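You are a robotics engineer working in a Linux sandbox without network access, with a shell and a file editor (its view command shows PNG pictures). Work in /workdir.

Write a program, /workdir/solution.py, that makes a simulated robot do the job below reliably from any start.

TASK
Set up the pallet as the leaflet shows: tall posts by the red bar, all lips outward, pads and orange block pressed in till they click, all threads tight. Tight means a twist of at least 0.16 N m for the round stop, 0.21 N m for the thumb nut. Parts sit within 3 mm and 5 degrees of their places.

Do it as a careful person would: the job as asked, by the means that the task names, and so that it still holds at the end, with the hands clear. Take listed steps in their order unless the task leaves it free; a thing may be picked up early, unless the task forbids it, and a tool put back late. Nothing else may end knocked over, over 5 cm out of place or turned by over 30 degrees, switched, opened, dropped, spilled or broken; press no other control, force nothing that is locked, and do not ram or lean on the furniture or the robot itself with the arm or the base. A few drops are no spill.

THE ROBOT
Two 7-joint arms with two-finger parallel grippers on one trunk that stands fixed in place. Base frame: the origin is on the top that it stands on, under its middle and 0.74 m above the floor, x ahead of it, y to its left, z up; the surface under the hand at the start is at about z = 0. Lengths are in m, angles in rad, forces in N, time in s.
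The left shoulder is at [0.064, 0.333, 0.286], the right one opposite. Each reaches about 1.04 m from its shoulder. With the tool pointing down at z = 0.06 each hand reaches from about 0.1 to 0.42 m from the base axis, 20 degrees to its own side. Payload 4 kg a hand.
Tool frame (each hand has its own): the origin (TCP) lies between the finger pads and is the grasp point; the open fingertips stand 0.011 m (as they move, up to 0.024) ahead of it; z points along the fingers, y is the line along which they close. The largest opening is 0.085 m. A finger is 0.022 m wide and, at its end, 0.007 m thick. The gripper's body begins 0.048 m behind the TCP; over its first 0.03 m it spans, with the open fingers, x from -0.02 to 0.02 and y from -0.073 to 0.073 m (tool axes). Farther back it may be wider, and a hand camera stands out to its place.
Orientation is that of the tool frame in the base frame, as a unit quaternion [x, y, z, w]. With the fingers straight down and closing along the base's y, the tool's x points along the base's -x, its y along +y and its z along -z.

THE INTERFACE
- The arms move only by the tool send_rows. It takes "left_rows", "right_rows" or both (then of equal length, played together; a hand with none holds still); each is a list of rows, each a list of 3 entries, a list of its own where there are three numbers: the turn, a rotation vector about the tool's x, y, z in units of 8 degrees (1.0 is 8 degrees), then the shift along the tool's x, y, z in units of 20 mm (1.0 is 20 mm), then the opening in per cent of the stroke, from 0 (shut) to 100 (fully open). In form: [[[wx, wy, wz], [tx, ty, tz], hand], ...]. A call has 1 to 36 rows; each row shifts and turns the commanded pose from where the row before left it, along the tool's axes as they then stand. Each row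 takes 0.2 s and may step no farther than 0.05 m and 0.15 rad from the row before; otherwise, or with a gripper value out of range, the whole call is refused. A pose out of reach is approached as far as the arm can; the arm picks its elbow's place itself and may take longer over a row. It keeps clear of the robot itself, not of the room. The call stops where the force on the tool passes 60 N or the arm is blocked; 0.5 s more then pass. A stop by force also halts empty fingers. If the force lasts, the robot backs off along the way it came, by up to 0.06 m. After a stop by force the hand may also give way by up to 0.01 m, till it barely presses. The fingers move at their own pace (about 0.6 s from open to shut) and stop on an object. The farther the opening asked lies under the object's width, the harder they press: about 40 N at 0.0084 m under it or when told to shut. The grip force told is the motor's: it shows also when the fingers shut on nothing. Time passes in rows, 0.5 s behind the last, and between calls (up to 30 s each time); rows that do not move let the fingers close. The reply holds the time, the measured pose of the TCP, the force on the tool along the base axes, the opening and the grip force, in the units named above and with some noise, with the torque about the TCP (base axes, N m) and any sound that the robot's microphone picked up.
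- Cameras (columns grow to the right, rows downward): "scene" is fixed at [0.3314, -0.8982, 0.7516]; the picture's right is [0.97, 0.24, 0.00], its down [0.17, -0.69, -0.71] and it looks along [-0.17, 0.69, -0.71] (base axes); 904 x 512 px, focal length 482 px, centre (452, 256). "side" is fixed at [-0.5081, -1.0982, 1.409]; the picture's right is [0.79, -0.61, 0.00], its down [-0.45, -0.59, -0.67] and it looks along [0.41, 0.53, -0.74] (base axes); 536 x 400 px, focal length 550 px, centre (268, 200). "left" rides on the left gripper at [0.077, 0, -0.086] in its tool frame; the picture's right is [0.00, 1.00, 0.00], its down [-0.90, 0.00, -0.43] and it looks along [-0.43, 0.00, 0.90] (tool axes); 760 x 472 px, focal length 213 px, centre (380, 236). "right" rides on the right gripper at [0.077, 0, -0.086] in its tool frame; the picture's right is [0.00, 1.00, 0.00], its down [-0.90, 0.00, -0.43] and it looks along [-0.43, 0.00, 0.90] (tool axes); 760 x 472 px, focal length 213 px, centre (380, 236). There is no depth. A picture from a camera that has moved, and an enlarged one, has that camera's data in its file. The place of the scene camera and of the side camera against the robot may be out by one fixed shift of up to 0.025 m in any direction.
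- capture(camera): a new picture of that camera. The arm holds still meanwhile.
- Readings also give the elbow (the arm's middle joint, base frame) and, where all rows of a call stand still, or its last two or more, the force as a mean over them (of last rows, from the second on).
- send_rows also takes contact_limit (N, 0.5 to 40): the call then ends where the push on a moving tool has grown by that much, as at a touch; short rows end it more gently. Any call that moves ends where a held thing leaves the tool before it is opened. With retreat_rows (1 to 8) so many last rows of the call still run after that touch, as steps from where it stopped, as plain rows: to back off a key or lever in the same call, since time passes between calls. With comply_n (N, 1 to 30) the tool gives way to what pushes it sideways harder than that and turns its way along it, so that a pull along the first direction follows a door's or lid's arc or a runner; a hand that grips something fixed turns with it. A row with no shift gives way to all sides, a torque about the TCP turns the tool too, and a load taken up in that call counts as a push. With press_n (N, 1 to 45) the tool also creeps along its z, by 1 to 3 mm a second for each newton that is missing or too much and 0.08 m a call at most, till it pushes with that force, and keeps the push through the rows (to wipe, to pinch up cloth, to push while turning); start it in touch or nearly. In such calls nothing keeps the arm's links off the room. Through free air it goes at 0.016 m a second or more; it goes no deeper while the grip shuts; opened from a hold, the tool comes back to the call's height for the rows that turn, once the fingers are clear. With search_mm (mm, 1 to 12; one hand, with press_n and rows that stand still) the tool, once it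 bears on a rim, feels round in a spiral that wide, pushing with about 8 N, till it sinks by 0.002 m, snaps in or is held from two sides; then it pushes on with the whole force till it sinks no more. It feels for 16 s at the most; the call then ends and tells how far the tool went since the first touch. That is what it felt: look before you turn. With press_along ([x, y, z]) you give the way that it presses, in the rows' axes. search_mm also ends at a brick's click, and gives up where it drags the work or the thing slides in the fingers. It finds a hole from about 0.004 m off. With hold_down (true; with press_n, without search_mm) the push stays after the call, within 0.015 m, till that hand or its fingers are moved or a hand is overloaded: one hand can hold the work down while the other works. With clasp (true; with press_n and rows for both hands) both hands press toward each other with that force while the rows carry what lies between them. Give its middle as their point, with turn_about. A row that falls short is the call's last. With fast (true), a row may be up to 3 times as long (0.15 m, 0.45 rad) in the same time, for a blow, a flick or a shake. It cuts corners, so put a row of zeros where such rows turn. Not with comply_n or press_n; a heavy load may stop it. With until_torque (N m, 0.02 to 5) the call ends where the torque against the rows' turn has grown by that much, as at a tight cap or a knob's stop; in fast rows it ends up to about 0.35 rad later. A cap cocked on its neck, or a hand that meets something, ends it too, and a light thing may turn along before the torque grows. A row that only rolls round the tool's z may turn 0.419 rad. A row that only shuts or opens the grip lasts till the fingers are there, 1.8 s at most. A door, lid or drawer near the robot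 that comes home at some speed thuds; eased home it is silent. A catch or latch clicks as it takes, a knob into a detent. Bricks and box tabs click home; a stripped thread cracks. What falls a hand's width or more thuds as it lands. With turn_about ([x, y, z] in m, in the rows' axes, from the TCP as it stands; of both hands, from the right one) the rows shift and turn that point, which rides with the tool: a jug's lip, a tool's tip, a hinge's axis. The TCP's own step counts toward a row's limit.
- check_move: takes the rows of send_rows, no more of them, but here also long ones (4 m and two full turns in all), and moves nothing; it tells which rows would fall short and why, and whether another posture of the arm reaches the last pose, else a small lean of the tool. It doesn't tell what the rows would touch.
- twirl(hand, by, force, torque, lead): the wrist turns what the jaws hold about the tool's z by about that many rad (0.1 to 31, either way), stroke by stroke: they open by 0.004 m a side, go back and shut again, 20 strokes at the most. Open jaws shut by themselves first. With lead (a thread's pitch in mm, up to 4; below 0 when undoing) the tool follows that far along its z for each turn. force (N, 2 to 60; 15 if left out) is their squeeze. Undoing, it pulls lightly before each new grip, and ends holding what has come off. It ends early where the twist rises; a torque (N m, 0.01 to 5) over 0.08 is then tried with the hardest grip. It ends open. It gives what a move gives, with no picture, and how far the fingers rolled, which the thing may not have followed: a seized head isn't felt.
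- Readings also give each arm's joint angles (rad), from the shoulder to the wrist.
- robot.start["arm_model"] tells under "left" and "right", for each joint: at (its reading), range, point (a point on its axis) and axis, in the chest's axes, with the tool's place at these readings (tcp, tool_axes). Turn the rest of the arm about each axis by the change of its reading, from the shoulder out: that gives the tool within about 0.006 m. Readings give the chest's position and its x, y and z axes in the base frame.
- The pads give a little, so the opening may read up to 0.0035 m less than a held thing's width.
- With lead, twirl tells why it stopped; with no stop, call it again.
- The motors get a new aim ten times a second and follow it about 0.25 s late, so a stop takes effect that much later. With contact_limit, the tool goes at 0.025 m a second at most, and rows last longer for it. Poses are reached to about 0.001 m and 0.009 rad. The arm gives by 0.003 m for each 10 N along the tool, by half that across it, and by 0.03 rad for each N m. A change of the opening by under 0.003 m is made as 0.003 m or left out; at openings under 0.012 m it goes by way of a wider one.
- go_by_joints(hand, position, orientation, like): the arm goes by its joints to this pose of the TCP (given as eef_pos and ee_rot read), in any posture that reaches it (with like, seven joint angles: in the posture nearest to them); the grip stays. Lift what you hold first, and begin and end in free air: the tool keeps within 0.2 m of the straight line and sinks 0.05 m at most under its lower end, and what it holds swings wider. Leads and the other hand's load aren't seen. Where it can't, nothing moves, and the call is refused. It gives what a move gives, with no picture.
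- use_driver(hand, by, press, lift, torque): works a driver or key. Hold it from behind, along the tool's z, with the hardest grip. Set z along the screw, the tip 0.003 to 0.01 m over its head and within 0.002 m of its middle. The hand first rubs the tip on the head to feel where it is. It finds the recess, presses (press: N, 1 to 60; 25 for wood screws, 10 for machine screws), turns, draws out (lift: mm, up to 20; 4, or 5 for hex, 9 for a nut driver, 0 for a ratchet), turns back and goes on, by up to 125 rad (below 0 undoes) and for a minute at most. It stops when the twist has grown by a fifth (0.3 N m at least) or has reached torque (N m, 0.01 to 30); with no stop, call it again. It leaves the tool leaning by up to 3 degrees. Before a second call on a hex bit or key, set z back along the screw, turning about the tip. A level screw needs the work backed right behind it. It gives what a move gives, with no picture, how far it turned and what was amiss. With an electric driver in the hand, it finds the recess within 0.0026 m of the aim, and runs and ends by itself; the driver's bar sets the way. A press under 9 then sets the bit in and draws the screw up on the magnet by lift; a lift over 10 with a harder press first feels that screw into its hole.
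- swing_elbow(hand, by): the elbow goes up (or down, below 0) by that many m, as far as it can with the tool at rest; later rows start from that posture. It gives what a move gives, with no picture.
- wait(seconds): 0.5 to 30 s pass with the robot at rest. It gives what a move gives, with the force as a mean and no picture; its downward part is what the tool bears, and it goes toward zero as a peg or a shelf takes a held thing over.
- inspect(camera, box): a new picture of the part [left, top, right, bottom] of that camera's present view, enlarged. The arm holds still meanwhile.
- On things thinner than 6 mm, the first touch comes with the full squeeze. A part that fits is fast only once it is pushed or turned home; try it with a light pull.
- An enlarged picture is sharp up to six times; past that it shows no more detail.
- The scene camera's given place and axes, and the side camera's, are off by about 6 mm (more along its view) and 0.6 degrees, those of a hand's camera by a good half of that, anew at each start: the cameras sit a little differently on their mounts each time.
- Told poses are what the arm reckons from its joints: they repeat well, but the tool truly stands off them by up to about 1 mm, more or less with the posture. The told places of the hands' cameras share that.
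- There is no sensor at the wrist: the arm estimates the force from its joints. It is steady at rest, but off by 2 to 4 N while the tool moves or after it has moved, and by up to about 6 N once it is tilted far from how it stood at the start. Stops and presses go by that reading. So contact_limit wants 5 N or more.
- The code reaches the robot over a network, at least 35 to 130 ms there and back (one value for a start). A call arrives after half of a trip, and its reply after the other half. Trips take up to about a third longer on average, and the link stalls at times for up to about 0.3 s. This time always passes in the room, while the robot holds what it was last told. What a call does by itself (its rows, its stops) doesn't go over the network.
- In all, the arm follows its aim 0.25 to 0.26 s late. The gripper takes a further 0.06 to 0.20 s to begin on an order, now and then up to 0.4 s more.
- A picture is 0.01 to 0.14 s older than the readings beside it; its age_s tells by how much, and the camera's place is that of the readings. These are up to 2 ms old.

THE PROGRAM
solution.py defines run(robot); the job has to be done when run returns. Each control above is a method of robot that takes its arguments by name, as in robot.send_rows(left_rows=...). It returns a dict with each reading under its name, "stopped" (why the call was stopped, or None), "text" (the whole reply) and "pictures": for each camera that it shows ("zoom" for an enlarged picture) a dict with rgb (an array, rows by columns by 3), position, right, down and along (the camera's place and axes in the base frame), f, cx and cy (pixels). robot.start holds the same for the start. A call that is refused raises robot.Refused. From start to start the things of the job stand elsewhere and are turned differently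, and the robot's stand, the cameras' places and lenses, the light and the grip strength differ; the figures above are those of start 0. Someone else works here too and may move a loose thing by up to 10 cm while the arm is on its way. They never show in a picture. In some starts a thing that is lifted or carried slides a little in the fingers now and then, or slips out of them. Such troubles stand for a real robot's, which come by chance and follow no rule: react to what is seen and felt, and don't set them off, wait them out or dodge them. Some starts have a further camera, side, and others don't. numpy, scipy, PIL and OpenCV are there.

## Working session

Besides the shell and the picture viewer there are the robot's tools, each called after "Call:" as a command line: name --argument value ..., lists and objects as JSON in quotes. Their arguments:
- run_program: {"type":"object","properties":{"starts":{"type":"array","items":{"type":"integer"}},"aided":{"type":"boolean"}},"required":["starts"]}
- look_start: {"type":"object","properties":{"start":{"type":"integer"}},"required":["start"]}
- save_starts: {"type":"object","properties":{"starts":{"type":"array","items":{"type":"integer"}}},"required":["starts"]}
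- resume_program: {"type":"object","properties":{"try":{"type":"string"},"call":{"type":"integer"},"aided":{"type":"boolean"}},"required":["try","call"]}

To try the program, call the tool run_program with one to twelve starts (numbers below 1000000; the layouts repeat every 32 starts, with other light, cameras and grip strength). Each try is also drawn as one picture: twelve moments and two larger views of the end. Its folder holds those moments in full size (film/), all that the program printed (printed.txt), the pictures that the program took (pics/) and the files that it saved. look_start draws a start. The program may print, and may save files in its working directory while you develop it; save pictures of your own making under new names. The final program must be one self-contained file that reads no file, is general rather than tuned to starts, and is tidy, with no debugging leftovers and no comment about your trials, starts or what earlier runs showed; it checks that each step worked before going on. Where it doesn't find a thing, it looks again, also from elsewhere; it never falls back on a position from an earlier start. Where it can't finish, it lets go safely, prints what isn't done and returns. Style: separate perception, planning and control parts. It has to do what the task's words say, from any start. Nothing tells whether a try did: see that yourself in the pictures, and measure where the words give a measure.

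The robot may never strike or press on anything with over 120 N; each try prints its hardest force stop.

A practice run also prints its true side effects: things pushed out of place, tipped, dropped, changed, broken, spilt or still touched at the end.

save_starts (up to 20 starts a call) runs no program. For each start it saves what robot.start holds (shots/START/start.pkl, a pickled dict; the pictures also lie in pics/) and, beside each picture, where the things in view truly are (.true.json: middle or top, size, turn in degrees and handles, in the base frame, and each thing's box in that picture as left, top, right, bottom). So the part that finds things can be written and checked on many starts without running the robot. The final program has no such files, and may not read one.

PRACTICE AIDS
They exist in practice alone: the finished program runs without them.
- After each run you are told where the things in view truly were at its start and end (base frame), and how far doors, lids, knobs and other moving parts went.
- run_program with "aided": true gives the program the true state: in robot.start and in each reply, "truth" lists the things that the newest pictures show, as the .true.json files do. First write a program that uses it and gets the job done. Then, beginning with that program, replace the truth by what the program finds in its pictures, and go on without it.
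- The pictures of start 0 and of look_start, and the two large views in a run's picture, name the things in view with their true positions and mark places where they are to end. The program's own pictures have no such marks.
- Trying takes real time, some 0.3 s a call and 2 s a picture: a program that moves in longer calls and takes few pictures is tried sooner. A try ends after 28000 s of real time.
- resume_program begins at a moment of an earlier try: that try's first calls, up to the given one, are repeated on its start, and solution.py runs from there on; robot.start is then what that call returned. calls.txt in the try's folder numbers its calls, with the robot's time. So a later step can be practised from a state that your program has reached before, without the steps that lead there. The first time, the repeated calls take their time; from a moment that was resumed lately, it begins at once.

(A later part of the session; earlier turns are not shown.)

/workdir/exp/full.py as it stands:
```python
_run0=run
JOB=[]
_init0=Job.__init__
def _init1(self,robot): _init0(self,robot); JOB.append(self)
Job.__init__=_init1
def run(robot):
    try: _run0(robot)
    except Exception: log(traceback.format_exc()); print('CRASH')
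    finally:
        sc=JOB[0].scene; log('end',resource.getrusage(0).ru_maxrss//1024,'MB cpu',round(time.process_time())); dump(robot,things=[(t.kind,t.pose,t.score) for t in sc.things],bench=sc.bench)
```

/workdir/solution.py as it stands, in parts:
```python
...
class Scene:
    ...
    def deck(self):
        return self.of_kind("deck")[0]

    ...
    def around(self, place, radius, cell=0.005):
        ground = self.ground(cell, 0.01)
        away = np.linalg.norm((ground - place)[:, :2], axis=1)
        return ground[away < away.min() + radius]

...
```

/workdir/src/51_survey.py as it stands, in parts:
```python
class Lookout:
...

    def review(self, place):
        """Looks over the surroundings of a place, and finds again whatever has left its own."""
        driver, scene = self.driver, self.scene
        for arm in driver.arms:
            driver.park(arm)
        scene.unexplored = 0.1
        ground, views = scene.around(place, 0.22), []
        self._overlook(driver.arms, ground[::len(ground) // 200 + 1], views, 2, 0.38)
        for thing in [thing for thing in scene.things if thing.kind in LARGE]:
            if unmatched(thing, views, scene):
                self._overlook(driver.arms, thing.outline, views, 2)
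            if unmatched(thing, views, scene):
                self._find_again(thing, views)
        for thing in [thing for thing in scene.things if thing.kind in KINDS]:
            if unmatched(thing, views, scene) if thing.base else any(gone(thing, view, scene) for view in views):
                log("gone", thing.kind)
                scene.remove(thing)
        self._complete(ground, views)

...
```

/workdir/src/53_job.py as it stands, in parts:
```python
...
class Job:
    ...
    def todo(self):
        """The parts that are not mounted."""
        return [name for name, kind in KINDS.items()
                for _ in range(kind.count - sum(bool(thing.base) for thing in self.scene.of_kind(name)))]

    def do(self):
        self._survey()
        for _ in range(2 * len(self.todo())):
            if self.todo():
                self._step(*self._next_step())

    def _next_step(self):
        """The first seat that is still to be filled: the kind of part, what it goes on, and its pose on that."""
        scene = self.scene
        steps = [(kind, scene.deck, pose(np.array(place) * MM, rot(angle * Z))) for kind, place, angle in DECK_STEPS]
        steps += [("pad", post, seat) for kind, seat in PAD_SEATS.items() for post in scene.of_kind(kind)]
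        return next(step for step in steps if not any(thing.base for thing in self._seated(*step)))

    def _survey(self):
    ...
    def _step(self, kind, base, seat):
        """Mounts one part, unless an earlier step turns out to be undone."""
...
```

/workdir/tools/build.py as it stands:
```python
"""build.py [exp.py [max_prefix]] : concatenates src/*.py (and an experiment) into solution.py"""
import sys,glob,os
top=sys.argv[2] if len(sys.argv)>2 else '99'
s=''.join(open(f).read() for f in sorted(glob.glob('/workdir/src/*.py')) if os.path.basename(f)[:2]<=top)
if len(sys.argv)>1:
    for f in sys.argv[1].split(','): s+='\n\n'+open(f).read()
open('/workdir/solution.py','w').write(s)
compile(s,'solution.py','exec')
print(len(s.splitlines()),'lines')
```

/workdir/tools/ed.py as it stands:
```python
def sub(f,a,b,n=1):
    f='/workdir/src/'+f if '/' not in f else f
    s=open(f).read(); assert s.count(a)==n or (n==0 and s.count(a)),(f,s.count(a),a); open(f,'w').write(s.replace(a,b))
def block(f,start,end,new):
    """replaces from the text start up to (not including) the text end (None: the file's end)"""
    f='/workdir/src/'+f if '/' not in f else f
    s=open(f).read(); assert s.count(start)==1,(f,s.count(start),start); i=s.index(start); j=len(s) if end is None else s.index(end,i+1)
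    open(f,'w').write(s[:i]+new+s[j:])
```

View /workdir/view/v.png

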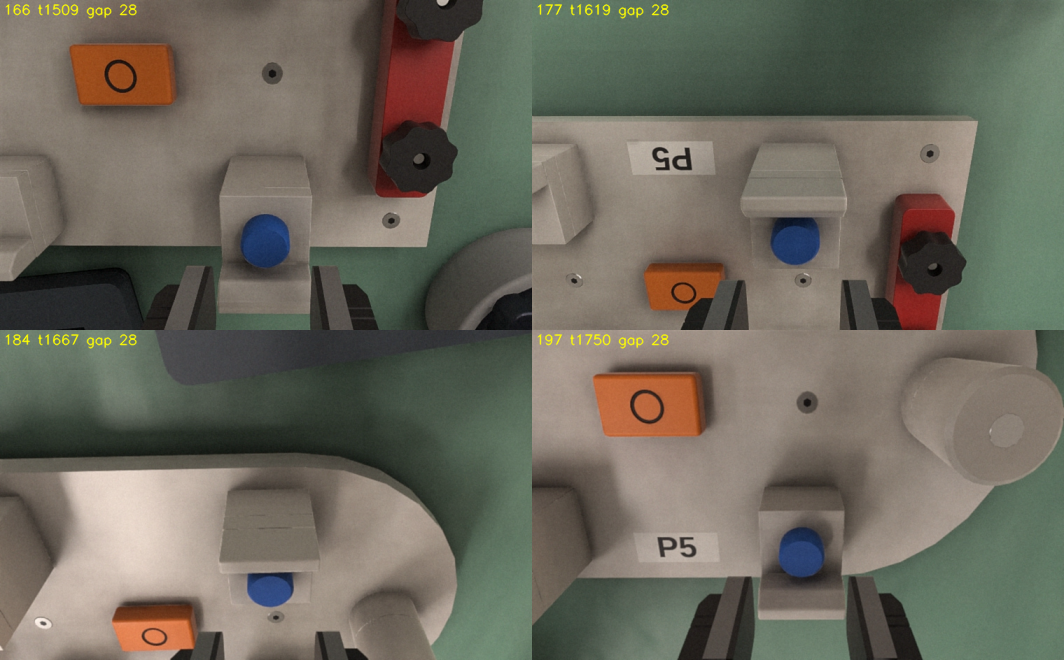

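```bash
cd /workdir; cat src/31_locate.py src/32_scene.py src/33_find.py
```

```text
class Patch:
    """A small picture, aimed straight at a place, of how well each pixel speaks for a colour."""

    def __init__(self, view, image, shape, place, play, cells=14):
        self.eye, self.cell = view.eye, shape.radius / cells
        self.axes = frame(place - view.eye, view.pose[:3, 1])
        self.range = np.linalg.norm(place - view.eye)
        self.half, self.margin = cells + 3, int(play / self.cell) + 2
        steps = (np.arange(2 * (2 * (self.half + self.margin) + 1)) / 2 - self.half - self.margin - 0.25) * self.cell
        points = place + steps[None, :, None] * self.axes[:, 0] + steps[:, None, None] * self.axes[:, 1]
        evidence = 2 * view.sample(image, view.project(points)[0]) - 1
        evidence[~view.sees(points.reshape(-1, 3)).reshape(evidence.shape)] = 0
        self.evidence = cv2.resize(evidence, None, fx=0.5, fy=0.5, interpolation=cv2.INTER_AREA)

    def flat(self, points):
        local = (points - self.eye) @ self.axes
        return local[..., :2] / local[..., 2:] * self.range / self.cell

    def scores(self, hulls, shifts):
        """The evidence within the outline of the hulls, for each of the shifts of flat()."""
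        stencil = np.zeros((2 * self.half + 1,) * 2, np.uint8)
        for hull in hulls:
            outline = cv2.convexHull(np.round((self.flat(hull) + self.half) * 16).astype(np.int32))
            cv2.fillConvexPoly(stencil, outline, 1, shift=4)
        sums = cv2.matchTemplate(self.evidence, stencil.astype(np.float32), cv2.TM_CCORR)
        cell = np.clip(np.round(shifts).astype(int) + self.margin, 0, 2 * self.margin)
        return sums[cell[:, 1], cell[:, 0]] * self.cell ** 2


def likely_poses(shape, shown, place, orientations, play, floor, count):
    """The poses near a place and over a floor, in the given orientations, whose outlines take in most of the colour."""
    patches = [Patch(view, image, shape, place, 1.6 * play) for view, image in shown]
    steps = np.linspace(-play, play, 2 * min(int(play / patches[0].cell), 7) + 1)
    places = place + np.stack(np.meshgrid(steps, steps, steps), -1).reshape(-1, 3)
    shifts = [patch.flat(places) for patch in patches]
    hulls = [corners - shape.middle for corners in shape.solids.grown(-0.4 * patches[0].cell).corners()]
    found = []
    for R in orientations:
        turned = [hull @ R.T + place for hull in hulls]
        total = sum(patch.scores(turned, shift) for patch, shift in zip(patches, shifts))
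        lowest = min(((shape.corners - shape.middle) @ R[2]).min(), (hulls[0] @ R[2]).min() - floor)
        total[places[:, 2] + lowest < -2.5 * MM] = -1
        best = total.argmax()
        found.append((total[best], pose(places[best] - R @ shape.middle, R)))
    poses = []
    for _, T in sorted(found, key=lambda item: -item[0]):
        if all(shape.difference(T, other)[1] > 0.45 for other in poses):
            poses.append(T)
        if len(poses) == count:
            break
    return poses


def ground_grid(low, high, cell, z=0.0):
    xs, ys = (np.arange(a, b, cell) for a, b in zip(low, high))
    return np.stack(np.broadcast_arrays(xs[:, None], ys[None], z), -1)


def find_bench(views):
    """The bench's frame: its green top gives the place, and the beige walls on two sides the way round."""
    cell, grid = 0.01, ground_grid((-1.5, -1.5), (1.501, 1.501), 0.01)
    points = grid.reshape(-1, 3)
    green = np.max([np.where(view.sees(points), view.shade("bench", view.project(points)[0]), -1)
                    for view in views], 0).reshape(grid.shape[:2])
    evidence = np.where(green < 0, 0, 1.15 * green - 0.15).astype(np.float32)
    found = []
    for yaw in np.radians(np.arange(-90, 90, 1.5)):
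        turned = cv2.warpAffine(evidence, cv2.getRotationMatrix2D((150, 150), -np.degrees(yaw), 1), evidence.shape)
        sums = cv2.blur(turned, tuple(int(round(2 * half / cell)) | 1 for half in BENCH[::-1]))
        best = np.unravel_index(sums.argmax(), sums.shape)
        found.append((sums[best], turn(Z, yaw) @ pose(grid[best])))
    bench = max(found, key=lambda item: item[0])[1]

    around = ground_grid(-BENCH - 0.3, BENCH + 0.3, 0.03).reshape(-1, 3)
    beyond = np.abs(around[:, :2]) - BENCH
    around = around[(beyond.max(1) > 0.07) & (beyond.min(1) < 0)]
    walled = np.where((around[:, :2] > BENCH).any(1), 1, -1)
    around = apply(bench, around)
    votes = 0
    for view in views:
        greenness, warmth, _ = view.sample(view.tint(), view.project(around)[0]).T
        votes += (view.sees(around) * (greenness < -0.1) * walled * np.clip(warmth - 0.07, -0.1, 0.1)).sum()
    return bench if votes > 0 else bench @ turn(Z, np.pi)


@dataclass(eq=False)
class Thing:
    """Something on the bench; base is what it has been mounted on."""
    kind: str
    shape: Shape
    pose: np.ndarray
    score: float = 1.0
    base: "Thing" = None

    @property
    def middle(self):
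        return apply(self.pose, self.shape.middle[None])[0]

    @property
    def solids(self):
        return self.shape.solids.moved(self.pose)

    @property
    def bulk(self):
        return self.shape.bulk.moved(self.pose)

    @property
    def corners(self):
        return apply(self.pose, self.shape.corners)

    @property
    def outline(self):
        return apply(self.pose, self.shape.points[::len(self.shape.points) // 100 + 1])


class Scene:
    """All that is known about the room.

    doubt is how far the bench may be off, and unexplored the height that unknown things may reach up to.
    """

    def __init__(self, arms):
        self.arms, self.trunk = arms, trunk_solids([arm.kinematics.shoulder for arm in arms])
        self.forget()

    def forget(self):
        self.things, self.bench, self.doubt, self.unexplored = [], np.eye(4), 0.035, 0.27

    def of_kind(self, kind):
        return [thing for thing in self.things if thing.kind == kind]

    def loose(self):
        return [thing for thing in self.things if thing.kind in KINDS and not thing.base]

    @property
    def deck(self):
        return self.of_kind("deck")[0]

    def move(self, thing, T):
        """Gives a thing a new pose, and takes along what is mounted on it."""
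        for other in self.things:
            if other.base is thing:
                self.move(other, T @ inverse(thing.pose) @ other.pose)
        thing.pose = T

    def remove(self, thing):
        """Strikes a thing out, with what is mounted on it."""
        self.things[:] = [other for other in self.things if thing not in (other, other.base)]

    def missing(self):
        return [name for name, kind in KINDS.items() for _ in range(kind.count - len(self.of_kind(name)))]

    def bulk(self, *without):
        return joined(thing.bulk for thing in self.things if thing not in without)

    def screens(self, *without):
        """What the things surely hide from view."""
        return joined(thing.solids for thing in self.things if thing not in without).grown(-MM)

    def coloured(self, colour):
        return joined(thing.solids for thing in self.things if thing.shape.colour == colour)

    def robot(self):
        """The robot as it now stands in the way of the cameras."""
        return self.trunk + joined(arm.links() + hand(max(arm.gap - 3 * MM, 0)).moved(arm.tool) for arm in self.arms)

    def space(self, arm, *without, parked=False):
        top = box((*-BENCH - 0.03, -0.1), (*BENCH + 0.03, self.unexplored), 1)
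        others = joined((other.parked() if parked else other).bulk() for other in self.arms if other is not arm)
        standing = ROOM.grown(self.doubt).moved(self.bench) + self.trunk + others + self.bulk(*without)
        return Space(arm, self.bench, top.moved(self.bench), standing)

    def around(self, place, radius, cell=0.005):
        ground = self.ground(cell, 0.01)
        away = np.linalg.norm((ground - place)[:, :2], axis=1)
        return ground[away < away.min() + radius]

    def ground(self, cell, border=0.0):
        """Places on the bench that the arms can get at."""
        cells = apply(self.bench, ground_grid(border - BENCH, BENCH - border, cell).reshape(-1, 3))
        reach = np.min([np.linalg.norm((cells - arm.kinematics.shoulder)[:, :2], axis=1) for arm in self.arms], 0)
        return cells[(reach < 0.8) & (self.trunk.distance(cells) > 0)]


def outlined(view, plain, beyond, depth):
    """What the edges on a plain surface enclose, with the pixels beyond it that are known to belong."""
    scale = min(depth / view.f / (0.6 * MM), 1)
    light, plain, beyond = (cv2.resize(image.astype(np.float32), None, fx=scale, fy=scale, interpolation=cv2.INTER_AREA)
                            for image in (np.log(view.blurred(1).mean(2) + 20), plain, beyond))
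    bend = np.abs(cv2.Laplacian(cv2.GaussianBlur(light, (0, 0), 0.9), -1, ksize=3)) * (plain > 0.9)
    sharp = bend > max(5 * np.median(bend[plain >= min(plain.max(), 0.5)]), 0.03)
    empty = (cv2.blur(sharp.astype(np.float32), (5, 5)) < 0.25) & (beyond < 0.5)
    radius = 0.025 * scale * view.f / depth
    near = cv2.distanceTransform(empty.astype(np.uint8), cv2.DIST_L2, 3) < radius
    filled = cv2.distanceTransform(near.astype(np.uint8), cv2.DIST_L2, 3) > radius
    return cv2.resize(filled.astype(np.uint8), view.size.tolist()) > 0


def unexplained(view, colour, scene):
    """How much each pixel speaks for an unknown thing of that colour, from 0 to 1.

    Before a known thing of that colour it cannot tell, but on the deck's plain top edges give a part away.
    """
    share, alike = view.mask(colour) / np.float32(255), view.cover(scene.coloured(colour).grown(3 * MM))
    trust = np.where(alike, np.float32(0.45), np.float32(1))
    for deck in scene.of_kind("deck") if colour == DECK.colour else ():
        marks = DECK_MARKS.moved(deck.pose) + scene.bulk(deck).near(deck.middle, 0.3) + view.screens
        plain = view.cover(DECK_FACE.moved(deck.pose)) & ~view.cover(marks.grown(3 * MM))
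        if plain.any():
            beyond = share * ~alike * ~view.cover(view.screens.grown(5 * MM))
            trust = np.where(plain, outlined(view, plain, beyond, np.linalg.norm(deck.middle - view.eye)), trust)
    return share * trust


def colour_shares(colours, points, views, scene, anywhere=False):
    """In what share of the views that show a point before the bench it has each colour, and how many do."""
    totals, count = np.zeros((len(colours), len(points)), np.float32), np.zeros(len(points), np.float32)
    screens = (BINS.moved(scene.bench) + joined(thing.bulk for thing in scene.of_kind("leaflet"))).grown(8 * MM)
    top = box((*0.015 - BENCH, -MM), (*BENCH - 0.015, 0), 1).moved(scene.bench)
    for view in views:
        pixels, depth = view.project(points)
        seen = np.flatnonzero(view.inside(pixels) & (depth > 0.02))
        columns, rows = np.round(pixels[seen]).astype(int).T
        clear = ((view.cover(top) | anywhere) & ~view.cover(screens + view.screens.grown(4 * MM)))[rows, columns]
        count[seen[clear]] += 1
        for total, colour in zip(totals, colours):
            total[seen[clear]] += unexplained(view, colour, scene)[rows[clear], columns[clear]]
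    return totals / np.maximum(count, 1), count


def sweep(shape, z, levels, views, scene):
    """Finds a large level thing by laying its sections at some heights over the bench, turned every way."""
    cell, reach = 0.01, int(shape.radius / 0.01) + 4
    grid = ground_grid(-BENCH, BENCH, cell)
    points = np.concatenate([apply(scene.bench, grid.reshape(-1, 3)) + level * Z for level in levels])
    (share,), count = colour_shares([shape.colour], points, views, scene, anywhere=True)
    evidence = np.where(count > 0, ramp(share, 0.3, 0.8) - 0.5, 0)
    evidence[scene.bulk().distance(points) < cell] = -0.5
    around = ground_grid([-reach * cell] * 2, [(reach + 0.5) * cell] * 2, cell)
    yaws = np.arange(0, 2 * np.pi / shape.folds, 0.06)
    scores = np.zeros((len(yaws),) + grid.shape[:2])
    for score, yaw in zip(scores, yaws):
        for level, layer in zip(levels, evidence.reshape((-1,) + score.shape)):
            away = shape.solids.moved(pose(z * Z, rot(yaw * Z))).distance(around + level * Z)
            stencil = np.where(away < 0.5 * cell, 1, np.where((away > cell) & (away < 3 * cell), -0.5, 0))
            score += cv2.filter2D(layer, -1, stencil, borderType=cv2.BORDER_CONSTANT)
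    k, *where = np.unravel_index(scores.argmax(), scores.shape)
    return scene.bench @ pose(grid[tuple(where)] + z * Z, rot(yaws[k] * Z))


def find_large(kind, views, scene):
    """The likeliest pose of the leaflet, the deck or a tray."""
    shape, z, levels = LARGE[kind]
    T = sweep(shape, z, levels, views, scene)
    starts = [T, T @ turn(Z, np.pi)] if shape.folds == 1 else [T]
    if kind == "leaflet":
        starts = [max(starts, key=lambda start: start[:3, 1] @ scene.bench[:3, 0])]
    views = [view for view in views if view.sees(apply(T, shape.points[::5])).mean() > 0.1] or views
    fits = [fit(shape, T, views, (20, 12, 8, 5, 3), LEVEL, others=scene.screens(), doubt=2 * MM) for T in starts]
    return Thing(kind, shape, *best_of(fits))


def best_of(fits):
    """The best of some poses with their scores."""
    return max(fits, key=lambda found: found[1])


def by_score(thing):
    return thing.score


SURE = 0.78


@dataclass(eq=False)
class Spot:
    """A place where something of a colour seems to lie, and the close views of it."""
    colour: str
    place: np.ndarray
    views: list = field(default_factory=list)


def find_spots(kinds, ground, views, scene, spare):
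    """The largest lumps of those parts' colours over the ground that no known thing accounts for."""
    colours = [SHAPES[kind].colour for kind in kinds]
    sizes = {SHAPES[kind].colour: SHAPES[kind].radius for kind in sorted(kinds, key=lambda kind: -SHAPES[kind].radius)}
    floors = np.where(scene.deck.solids.distance(ground + 0.02 * Z) < 0.01, DECK_TOP, FLOORS[-2])
    for body in [thing.solids[:1] for thing in scene.things if thing.base]:
        over = body.distance(ground + body.poses[0, 2, 3] * Z) < 5 * MM
        floors[over] = np.maximum(floors[over], body.poses[0, 2, 3] + body.extents[0, 2])
    levels = np.maximum(floors - DECK_TOP, 0)[:, None] + np.arange(0.005, 0.08, 0.008)
    points = (ground[:, None] + levels[..., None] * Z).reshape(-1, 3)
    shares, seen = colour_shares(list(sizes), points, views, scene)
    heights = (levels - floors[:, None]).ravel()
    spots = []
    for (colour, size), share in zip(sizes.items(), shares):
        weights = ramp(share * seen / (seen + 1), 0.45, 0.65) * (heights < 0.002 + 1.3 * size)
        inner = np.flatnonzero(weights)
        inner = inner[(scene.bulk() + scene.trunk).distance(points[inner]) > (8 if colour == "cream" else 2) * MM]
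        near = cKDTree(points[inner]).query_ball_point(points[inner], size + 3 * MM)
        left = weights[inner]
        for _ in range(colours.count(colour) + spare if len(inner) else 0):
            lump = max(near, key=lambda members: left[members].sum())
            if left[lump].sum() < 0.4 * (size / 0.01) ** 2:
                break
            spots.append(Spot(colour, np.average(points[inner[lump]], 0, left[lump])))
            left = left * (np.linalg.norm((points[inner] - spots[-1].place)[:, :2], axis=1) > size + 8 * MM)
    return spots


@functools.cache
def all_ways_up(shape):
    """Orientations that cover every way in which a shape can lie."""
    ups = unit([up for up in itertools.product((0, 1, -1), repeat=3) if any(up)])
    kept = np.zeros((0, 4, 4))
    for up in sorted(ups, key=np.count_nonzero):
        for T in turn(Z, circle(20)) @ pose(axes=frame(up, np.eye(3)[np.abs(up).argmin()]).T):
            if not (angle_between((T @ shape.twins(48))[:, None], kept) < 0.2).any():
                kept = np.concatenate([kept, T[None]])
    return kept[:, :3, :3]


def at_rest(thing, views, scene):
    """Sets a part exactly level if it lies flat on the bench or on a tray."""
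    shape, T = thing.shape, thing.pose
    up = T[2, :3] * (np.abs(T[2, :3]) > 0.7)
    if not shape.folds and abs(T[2, 2]) < 0.7:
        up = T[2, :3] * (1, 1, 0)
    if unit(up) @ T[2, :3] < np.cos(0.14):
        return thing
    R = rot(np.cross(T[:3, :3] @ unit(up), Z)) @ T[:3, :3]
    level = pose(thing.middle - R @ shape.middle, R)
    foot = apply(level, shape.corners)[:, 2].min()
    floor = min(FLOORS, key=lambda z: abs(z - foot))
    if abs(floor - foot) < 2 * MM:
        level = shifted(level, (floor - foot) * Z)
    level, score = fit(shape, level, views, (1.5, 1, 0.7), LEVEL, others=scene.screens(thing))
    return replace(thing, pose=level, score=score) if score > thing.score - 0.05 else thing


def recognise(spot, kinds, scene):
    """Which of those kinds of part lies at a spot, and how."""
    shown = [(view, unexplained(view, spot.colour, scene)) for view in spot.views[:4]]
    others, found, rng = scene.screens(), [], np.random.default_rng(0)
    floor = DECK_TOP * (scene.deck.solids.distance(ring(0.015, 0.02, 8, spot.place[:2])).max() < 0)

    def fitted(kind, T, reaches):
        thing = Thing(kind, SHAPES[kind], *fit(SHAPES[kind], T, spot.views[:4], reaches, others=others))
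        depth = -min(thing.corners[:, 2].min(), others.distance(thing.solids[:1].skin(0.01)).min() - MM)
        return replace(thing, score=thing.score - 0.3 * ramp(depth, 3 * MM, 8 * MM))

    for count, jitter in ((8, 0), (24, 3 * MM)):
        for kind in kinds:
            shape = SHAPES[kind]
            play = min(0.006 + 0.35 * shape.radius, 0.022)
            reaches = np.array([4, 3, 1.8, 1.1]) * min(shape.radius / 0.02, 1.2)
            starts = likely_poses(shape, shown, spot.place, all_ways_up(shape), play, floor, count)
            starts += [shifted(T, rng.normal(0, jitter, 3)) for T in starts[:8] * 2 if jitter]
            best = max((fitted(kind, T, reaches) for T in starts), key=by_score)
            body = shape.solids.poses[0, :3, 3]
            flips = [best.pose @ pose(body - R @ body, R) for R in rot(np.pi * np.array([0 * X, X, Y, Z]))]
            tried = [fitted(kind, T, (2.5, 1.5, 1, 0.7)) for T in flips]
            log("   flips", kind, [round(float(t.score), 2) for t in tried])
            found += tried
        if max(found, key=by_score).score > SURE:
            break
    return at_rest(max(found, key=by_score), spot.views, scene)


def gone(thing, view, scene):
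    """Whether a view shows that a thing is no longer where it was."""
    points = thing.solids.grown(-2.5 * MM).skin(max(thing.shape.radius / 6, 3 * MM))
    seen = view.sees(points) & ~(scene.screens(thing).grown(3 * MM) + view.screens.grown(4 * MM)).hide(points, view.eye)
    if seen.mean() < 0.4 or np.linalg.norm(thing.middle - view.eye) > 0.45:
        return False
    return view.shade(thing.shape.colour, view.project(points[seen])[0]).mean() < 0.35


def unmatched(thing, views, scene):
    """Whether the views show no edges where a thing ought to have them."""
    others = scene.screens(thing)
    shown, total = np.sum([agreement(thing.shape, thing.pose, view, others, 2.5 * MM) for view in views], 0)
    log("there?", thing.kind, round(shown), round(total))
    return total > 60 and shown < 0.3 * total


# How far things may be from where they are thought to be, along and about the axes.
RESTING = (3 * MM, 3 * MM, 0.4 * MM, 0.02, 0.02, 0.1)
STANDING = (3 * MM, 3 * MM, 0.7 * MM, 0.003, 0.003, 0.02)
MOUNTED = (0.6 * MM, 0.6 * MM, 0.15 * MM, 0.003, 0.003, 0.01)
OFFERED = (1.5 * MM, 1.5 * MM, 0.1 * MM, 0.02, 0.02, 0.02)
HELD = (0.7 * MM, MM, 0.25 * MM, 0.015, 0.025, 0.03)
SLID = (0.5 * MM, MM, 4 * MM, 0.02, 0.08, 0.03)


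def track(thing, view, scene, slack, axes=np.eye(3), reach=4, start=None, about=None):
    """Fits a thing to one close view, from where it is thought to be or from the given start."""
    reaches = [step for step in (12, 8, 6, 4, 3, 2, 1.2, 0.8, 0.6) if step <= reach]
    return fit(thing.shape, thing.pose if start is None else start, [view], reaches, slack, axes,
               scene.screens(thing).grown(0.8 * MM), 0.15 * MM, about=about)


def track_deck(view, scene):
    """The deck's pose in a close view. The fit is also tried from all round, lest it take one edge for another."""
    T, score = best_of(track(scene.deck, view, scene, STANDING, reach=reach) for reach in (2, 6))
    starts = shifted(T, ring(2 * MM, 0, 6))
    other, better = best_of(track(scene.deck, view, scene, STANDING, reach=2, start=start) for start in starts)
    return (other, better) if better > score + 0.02 else (T, score)


def in_hand(thing, tool, gap, view, scene):
    """The pose of a held part: near to where it was in the fingers, unless it has slid down or swung."""
    firm, score = track(thing, view, scene, HELD, tool[:3, :3], 2)
    aside = abs((apply(firm, thing.shape.middle[None])[0] - thing.middle) @ tool[:3, 0])
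    if score > 0.82 and aside < 1.2 * MM:
        return firm, score
    for nudge in ring(1.5 * MM, 0, 6) @ tool[:3, :3].T if score < 0.75 else ():
        T, fitness = track(thing, view, scene, HELD, tool[:3, :3], 2, shifted(thing.pose, nudge))
        if fitness > score + 0.03:
            firm, score, aside = T, fitness, abs((T - thing.pose)[:3, 3] @ tool[:3, 0])
    face = ground_grid((-0.01, fingertip(gap) - 0.035), (0.0101, fingertip(gap)), 2 * MM)
    face = apply(tool, face.reshape(-1, 3)[:, [0, 2, 1]])
    depth = thing.solids.distance(face)
    pinch = pose(face[depth < max(depth.min() + MM, 0)].mean(0), tool[:3, :3])
    axes = frame(tool[:3, 1], Z)[:, [0, 2, 1]] * (-1, 1, 1)
    starts = [shifted(pinch @ turn(Y, angle) @ inverse(pinch) @ thing.pose, -drop * MM * Z)
              for angle in ((0,) if score > 0.6 else (0, 0.25, -0.25)) for drop in (2, 6, 11)]
    found = [track(thing, view, scene, SLID, axes, 3, start, pinch[:3, 3]) for start in starts]
    found = [(T, fitness) for T, fitness in found if thing.shape.solids.moved(T).distance(face).min() < MM]
    slid, better = best_of(found or [(firm, score)])
    log("  firm", round(score, 2), round(aside * 1e3, 1), "slid", round(better, 2), ((slid - thing.pose)[:3, 3] * 1e3).round(1))
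    sank = (slid - thing.pose)[2, 3] < 0 or score < 0.6
    return (slid, better) if sank and better > score + (0.05 if aside < 1.2 * MM else -0.02) else (firm, score)


def on_seat(thing, seat, view, scene):
    """The pose of a part that stands on or over its seat."""
    kind = KINDS[thing.kind]
    slack = (0.25 * MM, 0.25 * MM, 4 * MM, 0.01, 0.01, 0.3 if kind.pitch else 0.02)
    seat = thing.shape.twin_near(seat, thing.pose)
    starts = [shifted(seat @ turn(Z, angle), height * MM * Z) for height in range(0, min(kind.entry, 12) + 1, 3)
              for angle in ((0, np.pi / 8) if thing.shape.folds == 8 else (0,))]
    return best_of(track(thing, view, scene, slack, reach=2, start=T) for T in starts)
```

```bash
cd /workdir; export PYTHONPATH=$PYTHONPATH:tools OMP_NUM_THREADS=1; for r in 025 026 027 028 029 032; do python3 tools/lg.py "${r}_start*" | grep -E "^##|gone|TROUBLE" | cut -c1-100 | grep -B1 -E "gone" | grep -v "^--"; done | head -90; cat src/41_stance.py
```

```text
1340 TROUBLE stop the stop is not where it was
1357 gone pad


def stances(scene, arm, targets, earlier, distance, rng, variety=0.0):
    """Postures, with their worth, from which the hand's camera adds most to what earlier views show of the targets."""
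    def sharpness(eye):
        return np.minimum(1.15 * distance / np.linalg.norm(targets - eye, axis=1), 1) ** 2

    screens = scene.screens()
    known = [(view, view.sees(targets) * ~screens.hide(targets, view.eye) * sharpness(view.eye)) for view in earlier]
    need = np.prod([1 - 0.7 * seen for _, seen in known] + [np.ones(len(targets))], 0) + 1e-6
    count = 1500
    aims = targets[rng.choice(len(targets), count, p=need / need.sum())]
    lean = rng.uniform(0, 0.9, (count, 1)) * unit(rng.normal(size=(count, 3)) * (1, 1, 0))
    axes = rot(lean) @ rot(rng.uniform(-np.pi, np.pi, (count, 1)) * Z) @ DOWN
    tools = pose(aims - axes @ (CAMERA[:3, 3] + distance * unit((-0.25, 0, 1))), axes)
    space = scene.space(arm, parked=True)
    tools = tools[(np.abs(apply(inverse(scene.bench), tools[:, :3, 3])[:, :2]) < BENCH + 0.03).all(1)]
    tools = tools[space.hand_room(tools, hand_skin(85, 0.02)) > 0.025]
    postures, costs = space.postures(tools, swivels=SWIVELS[:3])
    costs += 0.25 * np.abs(postures - arm.q).max(1)
    screens += scene.trunk + joined(other.parked().links() for other in scene.arms if other is not arm)
    own_hand, rated = hand(arm.gap)[:-3], []
    for k in np.flatnonzero(costs < 2.2)[:200]:
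        camera = tools[k] @ CAMERA
        eye, local = camera[:3, 3], apply(inverse(camera), targets)
        gain = (np.abs(local[:, :2]) < local[:, 2:] * (1.6, 1.0)).all(1) * sharpness(eye)
        gain *= ~(screens + own_hand.moved(tools[k]) + replace(arm, q=postures[k]).links()[:2]).hide(targets, eye)
        for view, seen in known:
            apart = np.linalg.norm(unit(targets - eye) - unit(targets - view.eye), axis=1)
            gain *= 1 - seen * (0.5 + 0.4 * ramp(apart, 0.7, 0))
            gain *= 1 - variety * ramp(angle_between(camera, view.pose), 2, 0)
        rated.append((gain.sum() * np.exp(-0.3 * costs[k]), k))
    return [(worth, postures[k]) for worth, k in sorted(rated, reverse=True)[:5] if worth > 0]Traceback (most recent call last):
  File "/workdir/tools/lg.py", line 7, in <module>
    for l in open(d+'/log.txt'):
             ~~~~^^^^^^^^^^^^^^
FileNotFoundError: [Errno 2] No such file or directory: '/workdir/runs/026_start19/log.txt'
Traceback (most recent call last):
  File "/workdir/tools/lg.py", line 7, in <module>
    for l in open(d+'/log.txt'):
             ~~~~^^^^^^^^^^^^^^
FileNotFoundError: [Errno 2] No such file or directory: '/workdir/runs/027_start19/log.txt'
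Traceback (most recent call last):
  File "/workdir/tools/lg.py", line 7, in <module>
    for l in open(d+'/log.txt'):
             ~~~~^^^^^^^^^^^^^^
FileNotFoundError: [Errno 2] No such file or directory: '/workdir/runs/028_start19/log.txt'
```

```bash
cd /workdir; grep -h "there?" runs/0{29,32}_start*/log.txt | python3 -c "
import sys,collections,numpy as np
d=collections.defaultdict(list)
for l in sys.stdin:
    w=l.split(); k=' '.join(w[2:-2]); d[k].append((int(w[-2]),int(w[-1])))
for k,v in d.items():
    v=np.array(v); r=v[:,0]/np.maximum(v[:,1],1)
    print(k,len(v),'total',np.percentile(v[:,1],[0,10,50,100]).round(),'ratio',np.sort(r[v[:,1]>60])[:6].round(2),np.median(r).round(2))
"; cat src/30_view.py | sed -n 1,240p
```

```text
leaflet 26 total [  0.   0. 128. 377.] ratio [0.66 0.68 0.7  0.7  0.72 0.79] 0.8
deck 26 total [   0.   77.  377. 1692.] ratio [0.7  0.76 0.83 0.84 0.86 0.86] 0.91
pad board 26 total [  0.  32. 418. 960.] ratio [0.67 0.67 0.69 0.77 0.8  0.8 ] 0.85
post holder 26 total [  0.   0.  60. 585.] ratio [0.77 0.77 0.84 0.86 0.93 0.94] 0.81
block 17 total [  0.   0. 115. 413.] ratio [0.72 0.78 0.78 0.87 0.88 0.9 ] 0.82
nut 25 total [  0.   0.   0. 204.] ratio [0.69 0.77 0.78 0.79 0.8  0.81] 0.0
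bar 16 total [  0.   0.  40. 565.] ratio [0.71 0.73 0.74 0.78 0.8  0.84] 0.72
stop 6 total [  0.   3. 106. 483.] ratio [0.7  0.73 0.81] 0.71
tall post 8 total [  0.   0. 178. 698.] ratio [0.82 0.83 0.86 0.86 0.89] 0.82
short post 5 total [  0.  43. 164. 444.] ratio [0.67 0.74 0.85 0.91] 0.74
pad 1 total [88. 88. 88. 88.] ratio [0.84] 0.84


# =============================================================================
# Perception
# =============================================================================

class View:
    """One picture with its camera. mount is the shared correction of the camera's told pose."""

    def __init__(self, picture, mount, screens=Solids()):
        self.rgb, self.mount, self.screens = picture["rgb"], mount, screens
        self.told = pose(picture["position"], frame(picture["along"], picture["down"]))
        self.f, self.centre = picture["f"], np.array([picture["cx"], picture["cy"]]) - 0.5
        self.size = np.array(self.rgb.shape[1::-1])

    @property
    def pose(self):
        return self.told @ self.mount.error

    @property
    def eye(self):
        return self.pose[:3, 3]

    def project(self, points):
        local = (points - self.eye) @ self.pose[:3, :3]
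        return self.centre + self.f * local[..., :2] / np.maximum(local[..., 2:], 1e-3), local[..., 2]

    def inside(self, pixels, border=2):
        return ((pixels > border) & (pixels < self.size - 1 - border)).all(-1)

    def sees(self, points, border=2):
        pixels, depth = self.project(points)
        return self.inside(pixels, border) & (depth > 0.02) & ~self.screens.hide(points, self.eye)

    @staticmethod
    def sample(image, pixels):
        flat = np.clip(pixels, -9, 9999).astype(np.float32).reshape(-1, 2)
        padded = np.resize(flat, (len(flat) // 1024 + 1, 1024, 2))
        values = cv2.remap(image, padded, None, cv2.INTER_LINEAR, borderMode=cv2.BORDER_REPLICATE)
        return values.reshape((-1,) + image.shape[2:])[:len(flat)].reshape(pixels.shape[:-1] + image.shape[2:])

    @functools.lru_cache(maxsize=8)
    def blurred(self, sigma):
        return cv2.GaussianBlur(self.rgb.astype(np.float32), (0, 0), sigma)

    @functools.lru_cache(maxsize=2)
    def tint(self):
        """Greenness, warmth and brightness of each pixel against those of the bench."""
        r, g, b = np.moveaxis(np.log(self.blurred(1) + 4), -1, 0)
        tint = np.stack([g - (r + b) / 2, r - b, (r + g + b) / 3], -1)
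        coarse = tint[::4, ::4]
        green = coarse[(coarse[..., 0] > 0.16) & (np.abs(coarse[..., 1]) < 0.4) & (coarse[..., 2] > 3.6)]
        if len(green) > 0.12 * coarse[..., 0].size:
            self.mount.bench = np.median(green, 0)
        return tint - self.mount.bench.astype(np.float32)

    def shade(self, colour, pixels):
        """How much the pixels are of that colour, from 0 to 1."""
        return self.sample(self.mask(colour), pixels) / np.float32(255)

    @functools.lru_cache(maxsize=100)
    def mask(self, colour):
        return (255 * self._likeness(colour)).astype(np.uint8)

    def _likeness(self, colour):
        green, warm, light = np.moveaxis(self.tint(), -1, 0)
        if colour == "bench":
            return ramp(green, -0.13, -0.07) * ramp(np.abs(warm), 0.25, 0.15)
        if colour == "blue":
            return np.maximum(ramp(warm, -0.3, -0.6), 0.45 * ramp(warm, -0.1, -0.19) * ramp(green, -0.15, -0.21))
        hue = (green + 0.19) / np.maximum(warm - 0.2, 0.1)
        if colour in ("red", "orange"):
            return ramp(warm, 0.45, 0.8) * (ramp(hue, -0.15, -0.3) if colour == "red" else ramp(hue, -0.3, -0.15))
        if colour == "black":
            dark = np.maximum(ramp(green, -0.03, -0.09) * ramp(light, -0.2, -0.45) * ramp(warm, 0.02, 0.09),
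                              ramp(light, -1.05, -1.3) * ramp(warm, -0.15, -0.03))
            brass = ramp(warm, 0.45, 0.7) * ramp(hue, 0.15, 0.25)
            return np.maximum(dark * ramp(warm, 0.6, 0.45), brass)
        grey = ramp(green, -0.05, -0.12) * ramp(green, -0.36, -0.28) * ramp(warm, 0.5, 0.36)
        if colour == "cream":
            return grey * ramp(warm, 0.06, 0.12) * ramp(light, -1.1, -0.7)
        return grey * ramp(warm, 0.11, 0.05) * ramp(warm, -0.3, -0.18) * ramp(light, 0.35, 0.15)

    def cover(self, solids):
        """The pixels that the solids take up."""
        image = np.zeros(self.rgb.shape[:2], np.uint8)
        for corners in solids.corners():
            depth = self.project(corners)[1] - 0.01
            front, back = depth > 0, depth <= 0
            if front.any():
                share = (depth[front, None] / (depth[front, None] - depth[back]))[..., None]
                cut = (corners[front, None] * (1 - share) + corners[back] * share).reshape(-1, 3)
                pixels = self.project(np.concatenate([corners[front], cut]))[0]
                cv2.fillConvexPoly(image, cv2.convexHull(np.round(pixels).astype(np.int32)), 1)
        return image > 0


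@dataclass
class Mount:
    """What is learnt about a camera: how it truly sits, and how the bench's green looks to it."""
    error: np.ndarray = field(default_factory=lambda: np.eye(4))
    bench: np.ndarray = field(default_factory=lambda: np.array([0.21, -0.06, 4.55]))


@dataclass
class Edges:
    """Edge points of a shape, and where a picture shows them."""
    view: View
    points: np.ndarray
    pixels: np.ndarray
    normals: np.ndarray
    weights: np.ndarray
    stretch: np.ndarray
    outline: np.ndarray

    def misfit(self, T):
        """How far each point is off across its edge (m), and how a twist in the camera's frame moves it."""
        local = apply(inverse(self.view.pose) @ T, self.points)
        flat = local[:, :2] / local[:, 2:]
        off = (((self.pixels - self.view.centre) / self.view.f - flat) * self.normals).sum(1) * local[:, 2]
        slope = np.column_stack([self.normals, -(self.normals * flat).sum(1)])
        return off, np.column_stack([slope, np.cross(local, slope)])


def find_edges(shape, T, view, reach, others=Solids()):
    """Looks up to reach (m) to both sides of each visible edge point for that edge in the picture."""
    eye = apply(inverse(T), view.eye[None])[0]
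    facing = np.einsum("nkj,nj->nk", shape.faces, unit(eye - shape.points))
    outline = facing[:, 0] * facing[:, 1] < 0
    is_rim = shape.sorts == RIM
    inner = (shape.sorts == CREASE) & (facing.min(1) > 0.12) & (reach < 2.1 * MM)
    use = np.flatnonzero(outline | inner | is_rim & (facing[:, 0] > 0.25))
    use = use[~shape.solids.grown(-0.5 * MM).hide(shape.points[use], eye)]
    points = apply(T, shape.points[use])
    seen = view.sees(points) & ~others.hide(points, view.eye)
    use, points = use[seen], points[seen]
    if not len(use):
        return Edges(view, points, *np.zeros((2, 0, 2)), *np.zeros((2, 0)), np.zeros(0, bool))
    pixels, depth = view.project(points)
    along = unit(view.project(points + 1e-4 * shape.tangents[use] @ T[:3, :3].T)[0] - pixels)
    normals = along[:, ::-1] * [1, -1]
    outward = view.project(points + 1e-4 * shape.outward[use] @ T[:3, :3].T)[0] - pixels
    normals *= np.where((normals * outward).sum(1) < 0, -1, 1)[:, None]

    span = max(reach * view.f / np.median(depth), 2.5)
    step = max(span / 12, 0.7)
    offsets = np.arange(-int(span / step) - 2, int(span / step) + 3) * step
    lines = pixels[:, None] + offsets[:, None] * normals[:, None]
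    image = view.blurred(1 if step < 1.6 else 2)
    profile = sum(view.sample(image, lines + k * max(step, 1.5) * along[:, None]) for k in (-1, 0, 1)) / 3
    change = profile[:, 2:] - profile[:, :-2]
    slope = np.linalg.norm(change, axis=2)
    contrast = slope[:, 1:-1] / (profile[:, 2:-2].mean(2) + 25) / min(step, 1.5)
    peak = (slope[:, 1:-1] >= slope[:, :-2]) & (slope[:, 1:-1] > slope[:, 2:])
    own, beyond = (view.shade(shape.colour, lines[:, 2:-2] + k * max(2.2, step) * normals[:, None]) for k in (-1, 1))
    likely = np.where(outline[use, None], (0.05 + 0.95 * own) * (1 - 0.65 * beyond), 0.5 * own * beyond)
    likely = np.where(is_rim[use, None], (0.05 + 0.95 * own) * (change[:, 1:-1].sum(2) < 0), likely)
    worth = peak * likely * ramp(contrast, 0.02, 0.06) * (0.5 + np.minimum(contrast, 0.5))
    best = (worth * np.exp(-(offsets[2:-2] / span) ** 2)).argmax(1)
    rows = np.arange(len(use))
    left, top, right = (slope[rows, best + k] for k in range(3))
    offset = offsets[best + 2] + step * np.clip(0.5 * (right - left) / (2 * top - left - right + 1e-6), -0.5, 0.5)
    return Edges(view, shape.points[use], pixels + offset[:, None] * normals, normals, worth[rows, best],
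                 shape.stretch[use], outline[use] | is_rim[use])


def twist_map(T):
    """Carries a twist (shift, turn) from the frame T into the frame that T is given in."""
    M = np.zeros((6, 6))
    M[:3, :3] = M[3:, 3:] = T[:3, :3]
    M[:3, 3:] = np.cross(T[:3, 3], T[:3, :3], axis=0)
    return M


def twisted(T, twist):
    return T @ pose(twist[:3], rot(twist[3:]))


def twist_between(A, B):
    D = inverse(A) @ B
    return np.concatenate([D[:3, 3], Rotation.from_matrix(D[:3, :3]).as_rotvec()])


def robust(off, scale):
    return np.maximum(1 - (off / scale) ** 2, 0) ** 2


FREE = (0.02, 0.02, 0.02, 0.5, 0.5, 0.5)
LEVEL = (0.02, 0.02, 1e-6, 1e-6, 1e-6, 0.5)
MOUNT_SLACK = (0.004, 0.004, 0.006, 0.006, 0.006, 0.006)
EDGE_NOISE = 0.7 * MM


def fit(shape, T, views, reaches, slack=FREE, axes=np.eye(3), others=Solids(), doubt=0.6 * MM, mount=None, about=None):
    """Moves a shape from T onto its edges in the views; gives its pose and how well it then agrees with them.

    slack is how freely it moves along the axes, and turns about them at its middle or at the given point.
    doubt is how far each view may be off by itself. If the views' common mount is given, it is corrected as well.
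    """
    start = pivot = pose(apply(T, shape.middle[None])[0] if about is None else about, axes)
    hold = inverse(start) @ T
    sights = [pose(axes=frame(axes.T @ (start[:3, 3] - view.eye), axes.T @ view.pose[:3, 1])) for view in views]
    nudges = np.zeros((len(views), 6))
    spread = np.array([1, 1, 3.5] + [0.4 / shape.radius] * 3) * doubt

    def seen_by(k):
        return twisted(pivot @ sights[k], nudges[k]) @ inverse(sights[k]) @ hold

    for reach in np.array(reaches) * MM:
        found = [find_edges(shape, seen_by(k), view, reach, others) for k, view in enumerate(views)]
        view_slack = spread * min(1, 3 * doubt / reach) ** 3
        stiffness = np.concatenate([slack, MOUNT_SLACK] + [view_slack] * len(views)) ** -2.0
        for scale in (1.6, 1.1):
            corrected = twist_between(np.eye(4), mount.error) if mount else np.zeros(6)
            moved = [twist_between(start, pivot), corrected, *nudges]
            H, g = np.diag(stiffness), -stiffness * np.concatenate(moved)
            for k, edges in enumerate(found):
                off, by_camera = edges.misfit(seen_by(k))
                by_shape = by_camera @ twist_map(inverse(edges.view.pose) @ pivot)
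                J = np.hstack([by_shape, -by_camera * bool(mount), by_shape @ twist_map(sights[k])])
                weight = edges.weights * edges.stretch * robust(off, scale * reach) / EDGE_NOISE ** 2
                which = np.r_[:12, 6 * k + 12:6 * k + 18]
                H[np.ix_(which, which)] += J.T @ (J * weight[:, None])
                g[which] += J.T @ (weight * off)
            step = np.linalg.solve(H, g).reshape(-1, 6)
            pivot, nudges = twisted(pivot, step[0]), nudges + step[2:]
            if mount:
                mount.error = twisted(mount.error, step[1])
    shown, total = np.sum([agreement(shape, seen_by(k), view, others, doubt) for k, view in enumerate(views)], 0)
    return pivot @ hold, shown / (total + 5) - 0.003 * ((nudges / spread) ** 2).sum(1).mean()


def agreement(shape, T, view, others, finest):
    """How many of a shape's edge points a view shows where they should be, and how many it ought to."""
    grain = max(finest, 0.5 * MM, 1.2 * np.linalg.norm(T[:3, 3] - view.eye) / view.f)
    edges = find_edges(shape, T, view, min(1.5 * grain, max(2 * MM, 2 * finest)), others)
    weight = edges.stretch * np.where(edges.outline, 1, 0.4)
    return (weight * ramp(edges.weights, 0.02, 0.15) * robust(edges.misfit(T)[0], 2 * grain)).sum(), weight.sum()
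```

```bash
cd /workdir; export PYTHONPATH=$PYTHONPATH:tools OMP_NUM_THREADS=1; cp -r src bak/src_c8; python3 - <<'E'
from ed import sub
sub('53_job.py','''            if self.todo():
                self._step(*self._next_step())
''','''            self._step(*self._next_step())
            if not self.todo() and self._still_whole():
                return

    def _still_whole(self):
        """Looks the finished pallet over, and tells whether every part is still on it."""
        self.lookout.review(self.scene.deck.middle, radius=0.13, distance=0.28)
        return not self.todo()
''')
sub('51_survey.py','def review(self, place):','def review(self, place, radius=0.22, distance=0.38):')
sub('51_survey.py','scene.around(place, 0.22), []','scene.around(place, radius), []')
sub('51_survey.py','ground[::len(ground) // 200 + 1], views, 2, 0.38)','ground[::len(ground) // 200 + 1], views, 2, distance)')
E
python3 tools/build.py exp/dbg.py,exp/full.py; python3 -c "import ast;ast.parse(open('solution.py').read())"; df -h /workdir | tail -1; du -sh runs
```

```text
2738 lines
/dev/vda        252G   10G   72G  13% /
8.2G	runs
```

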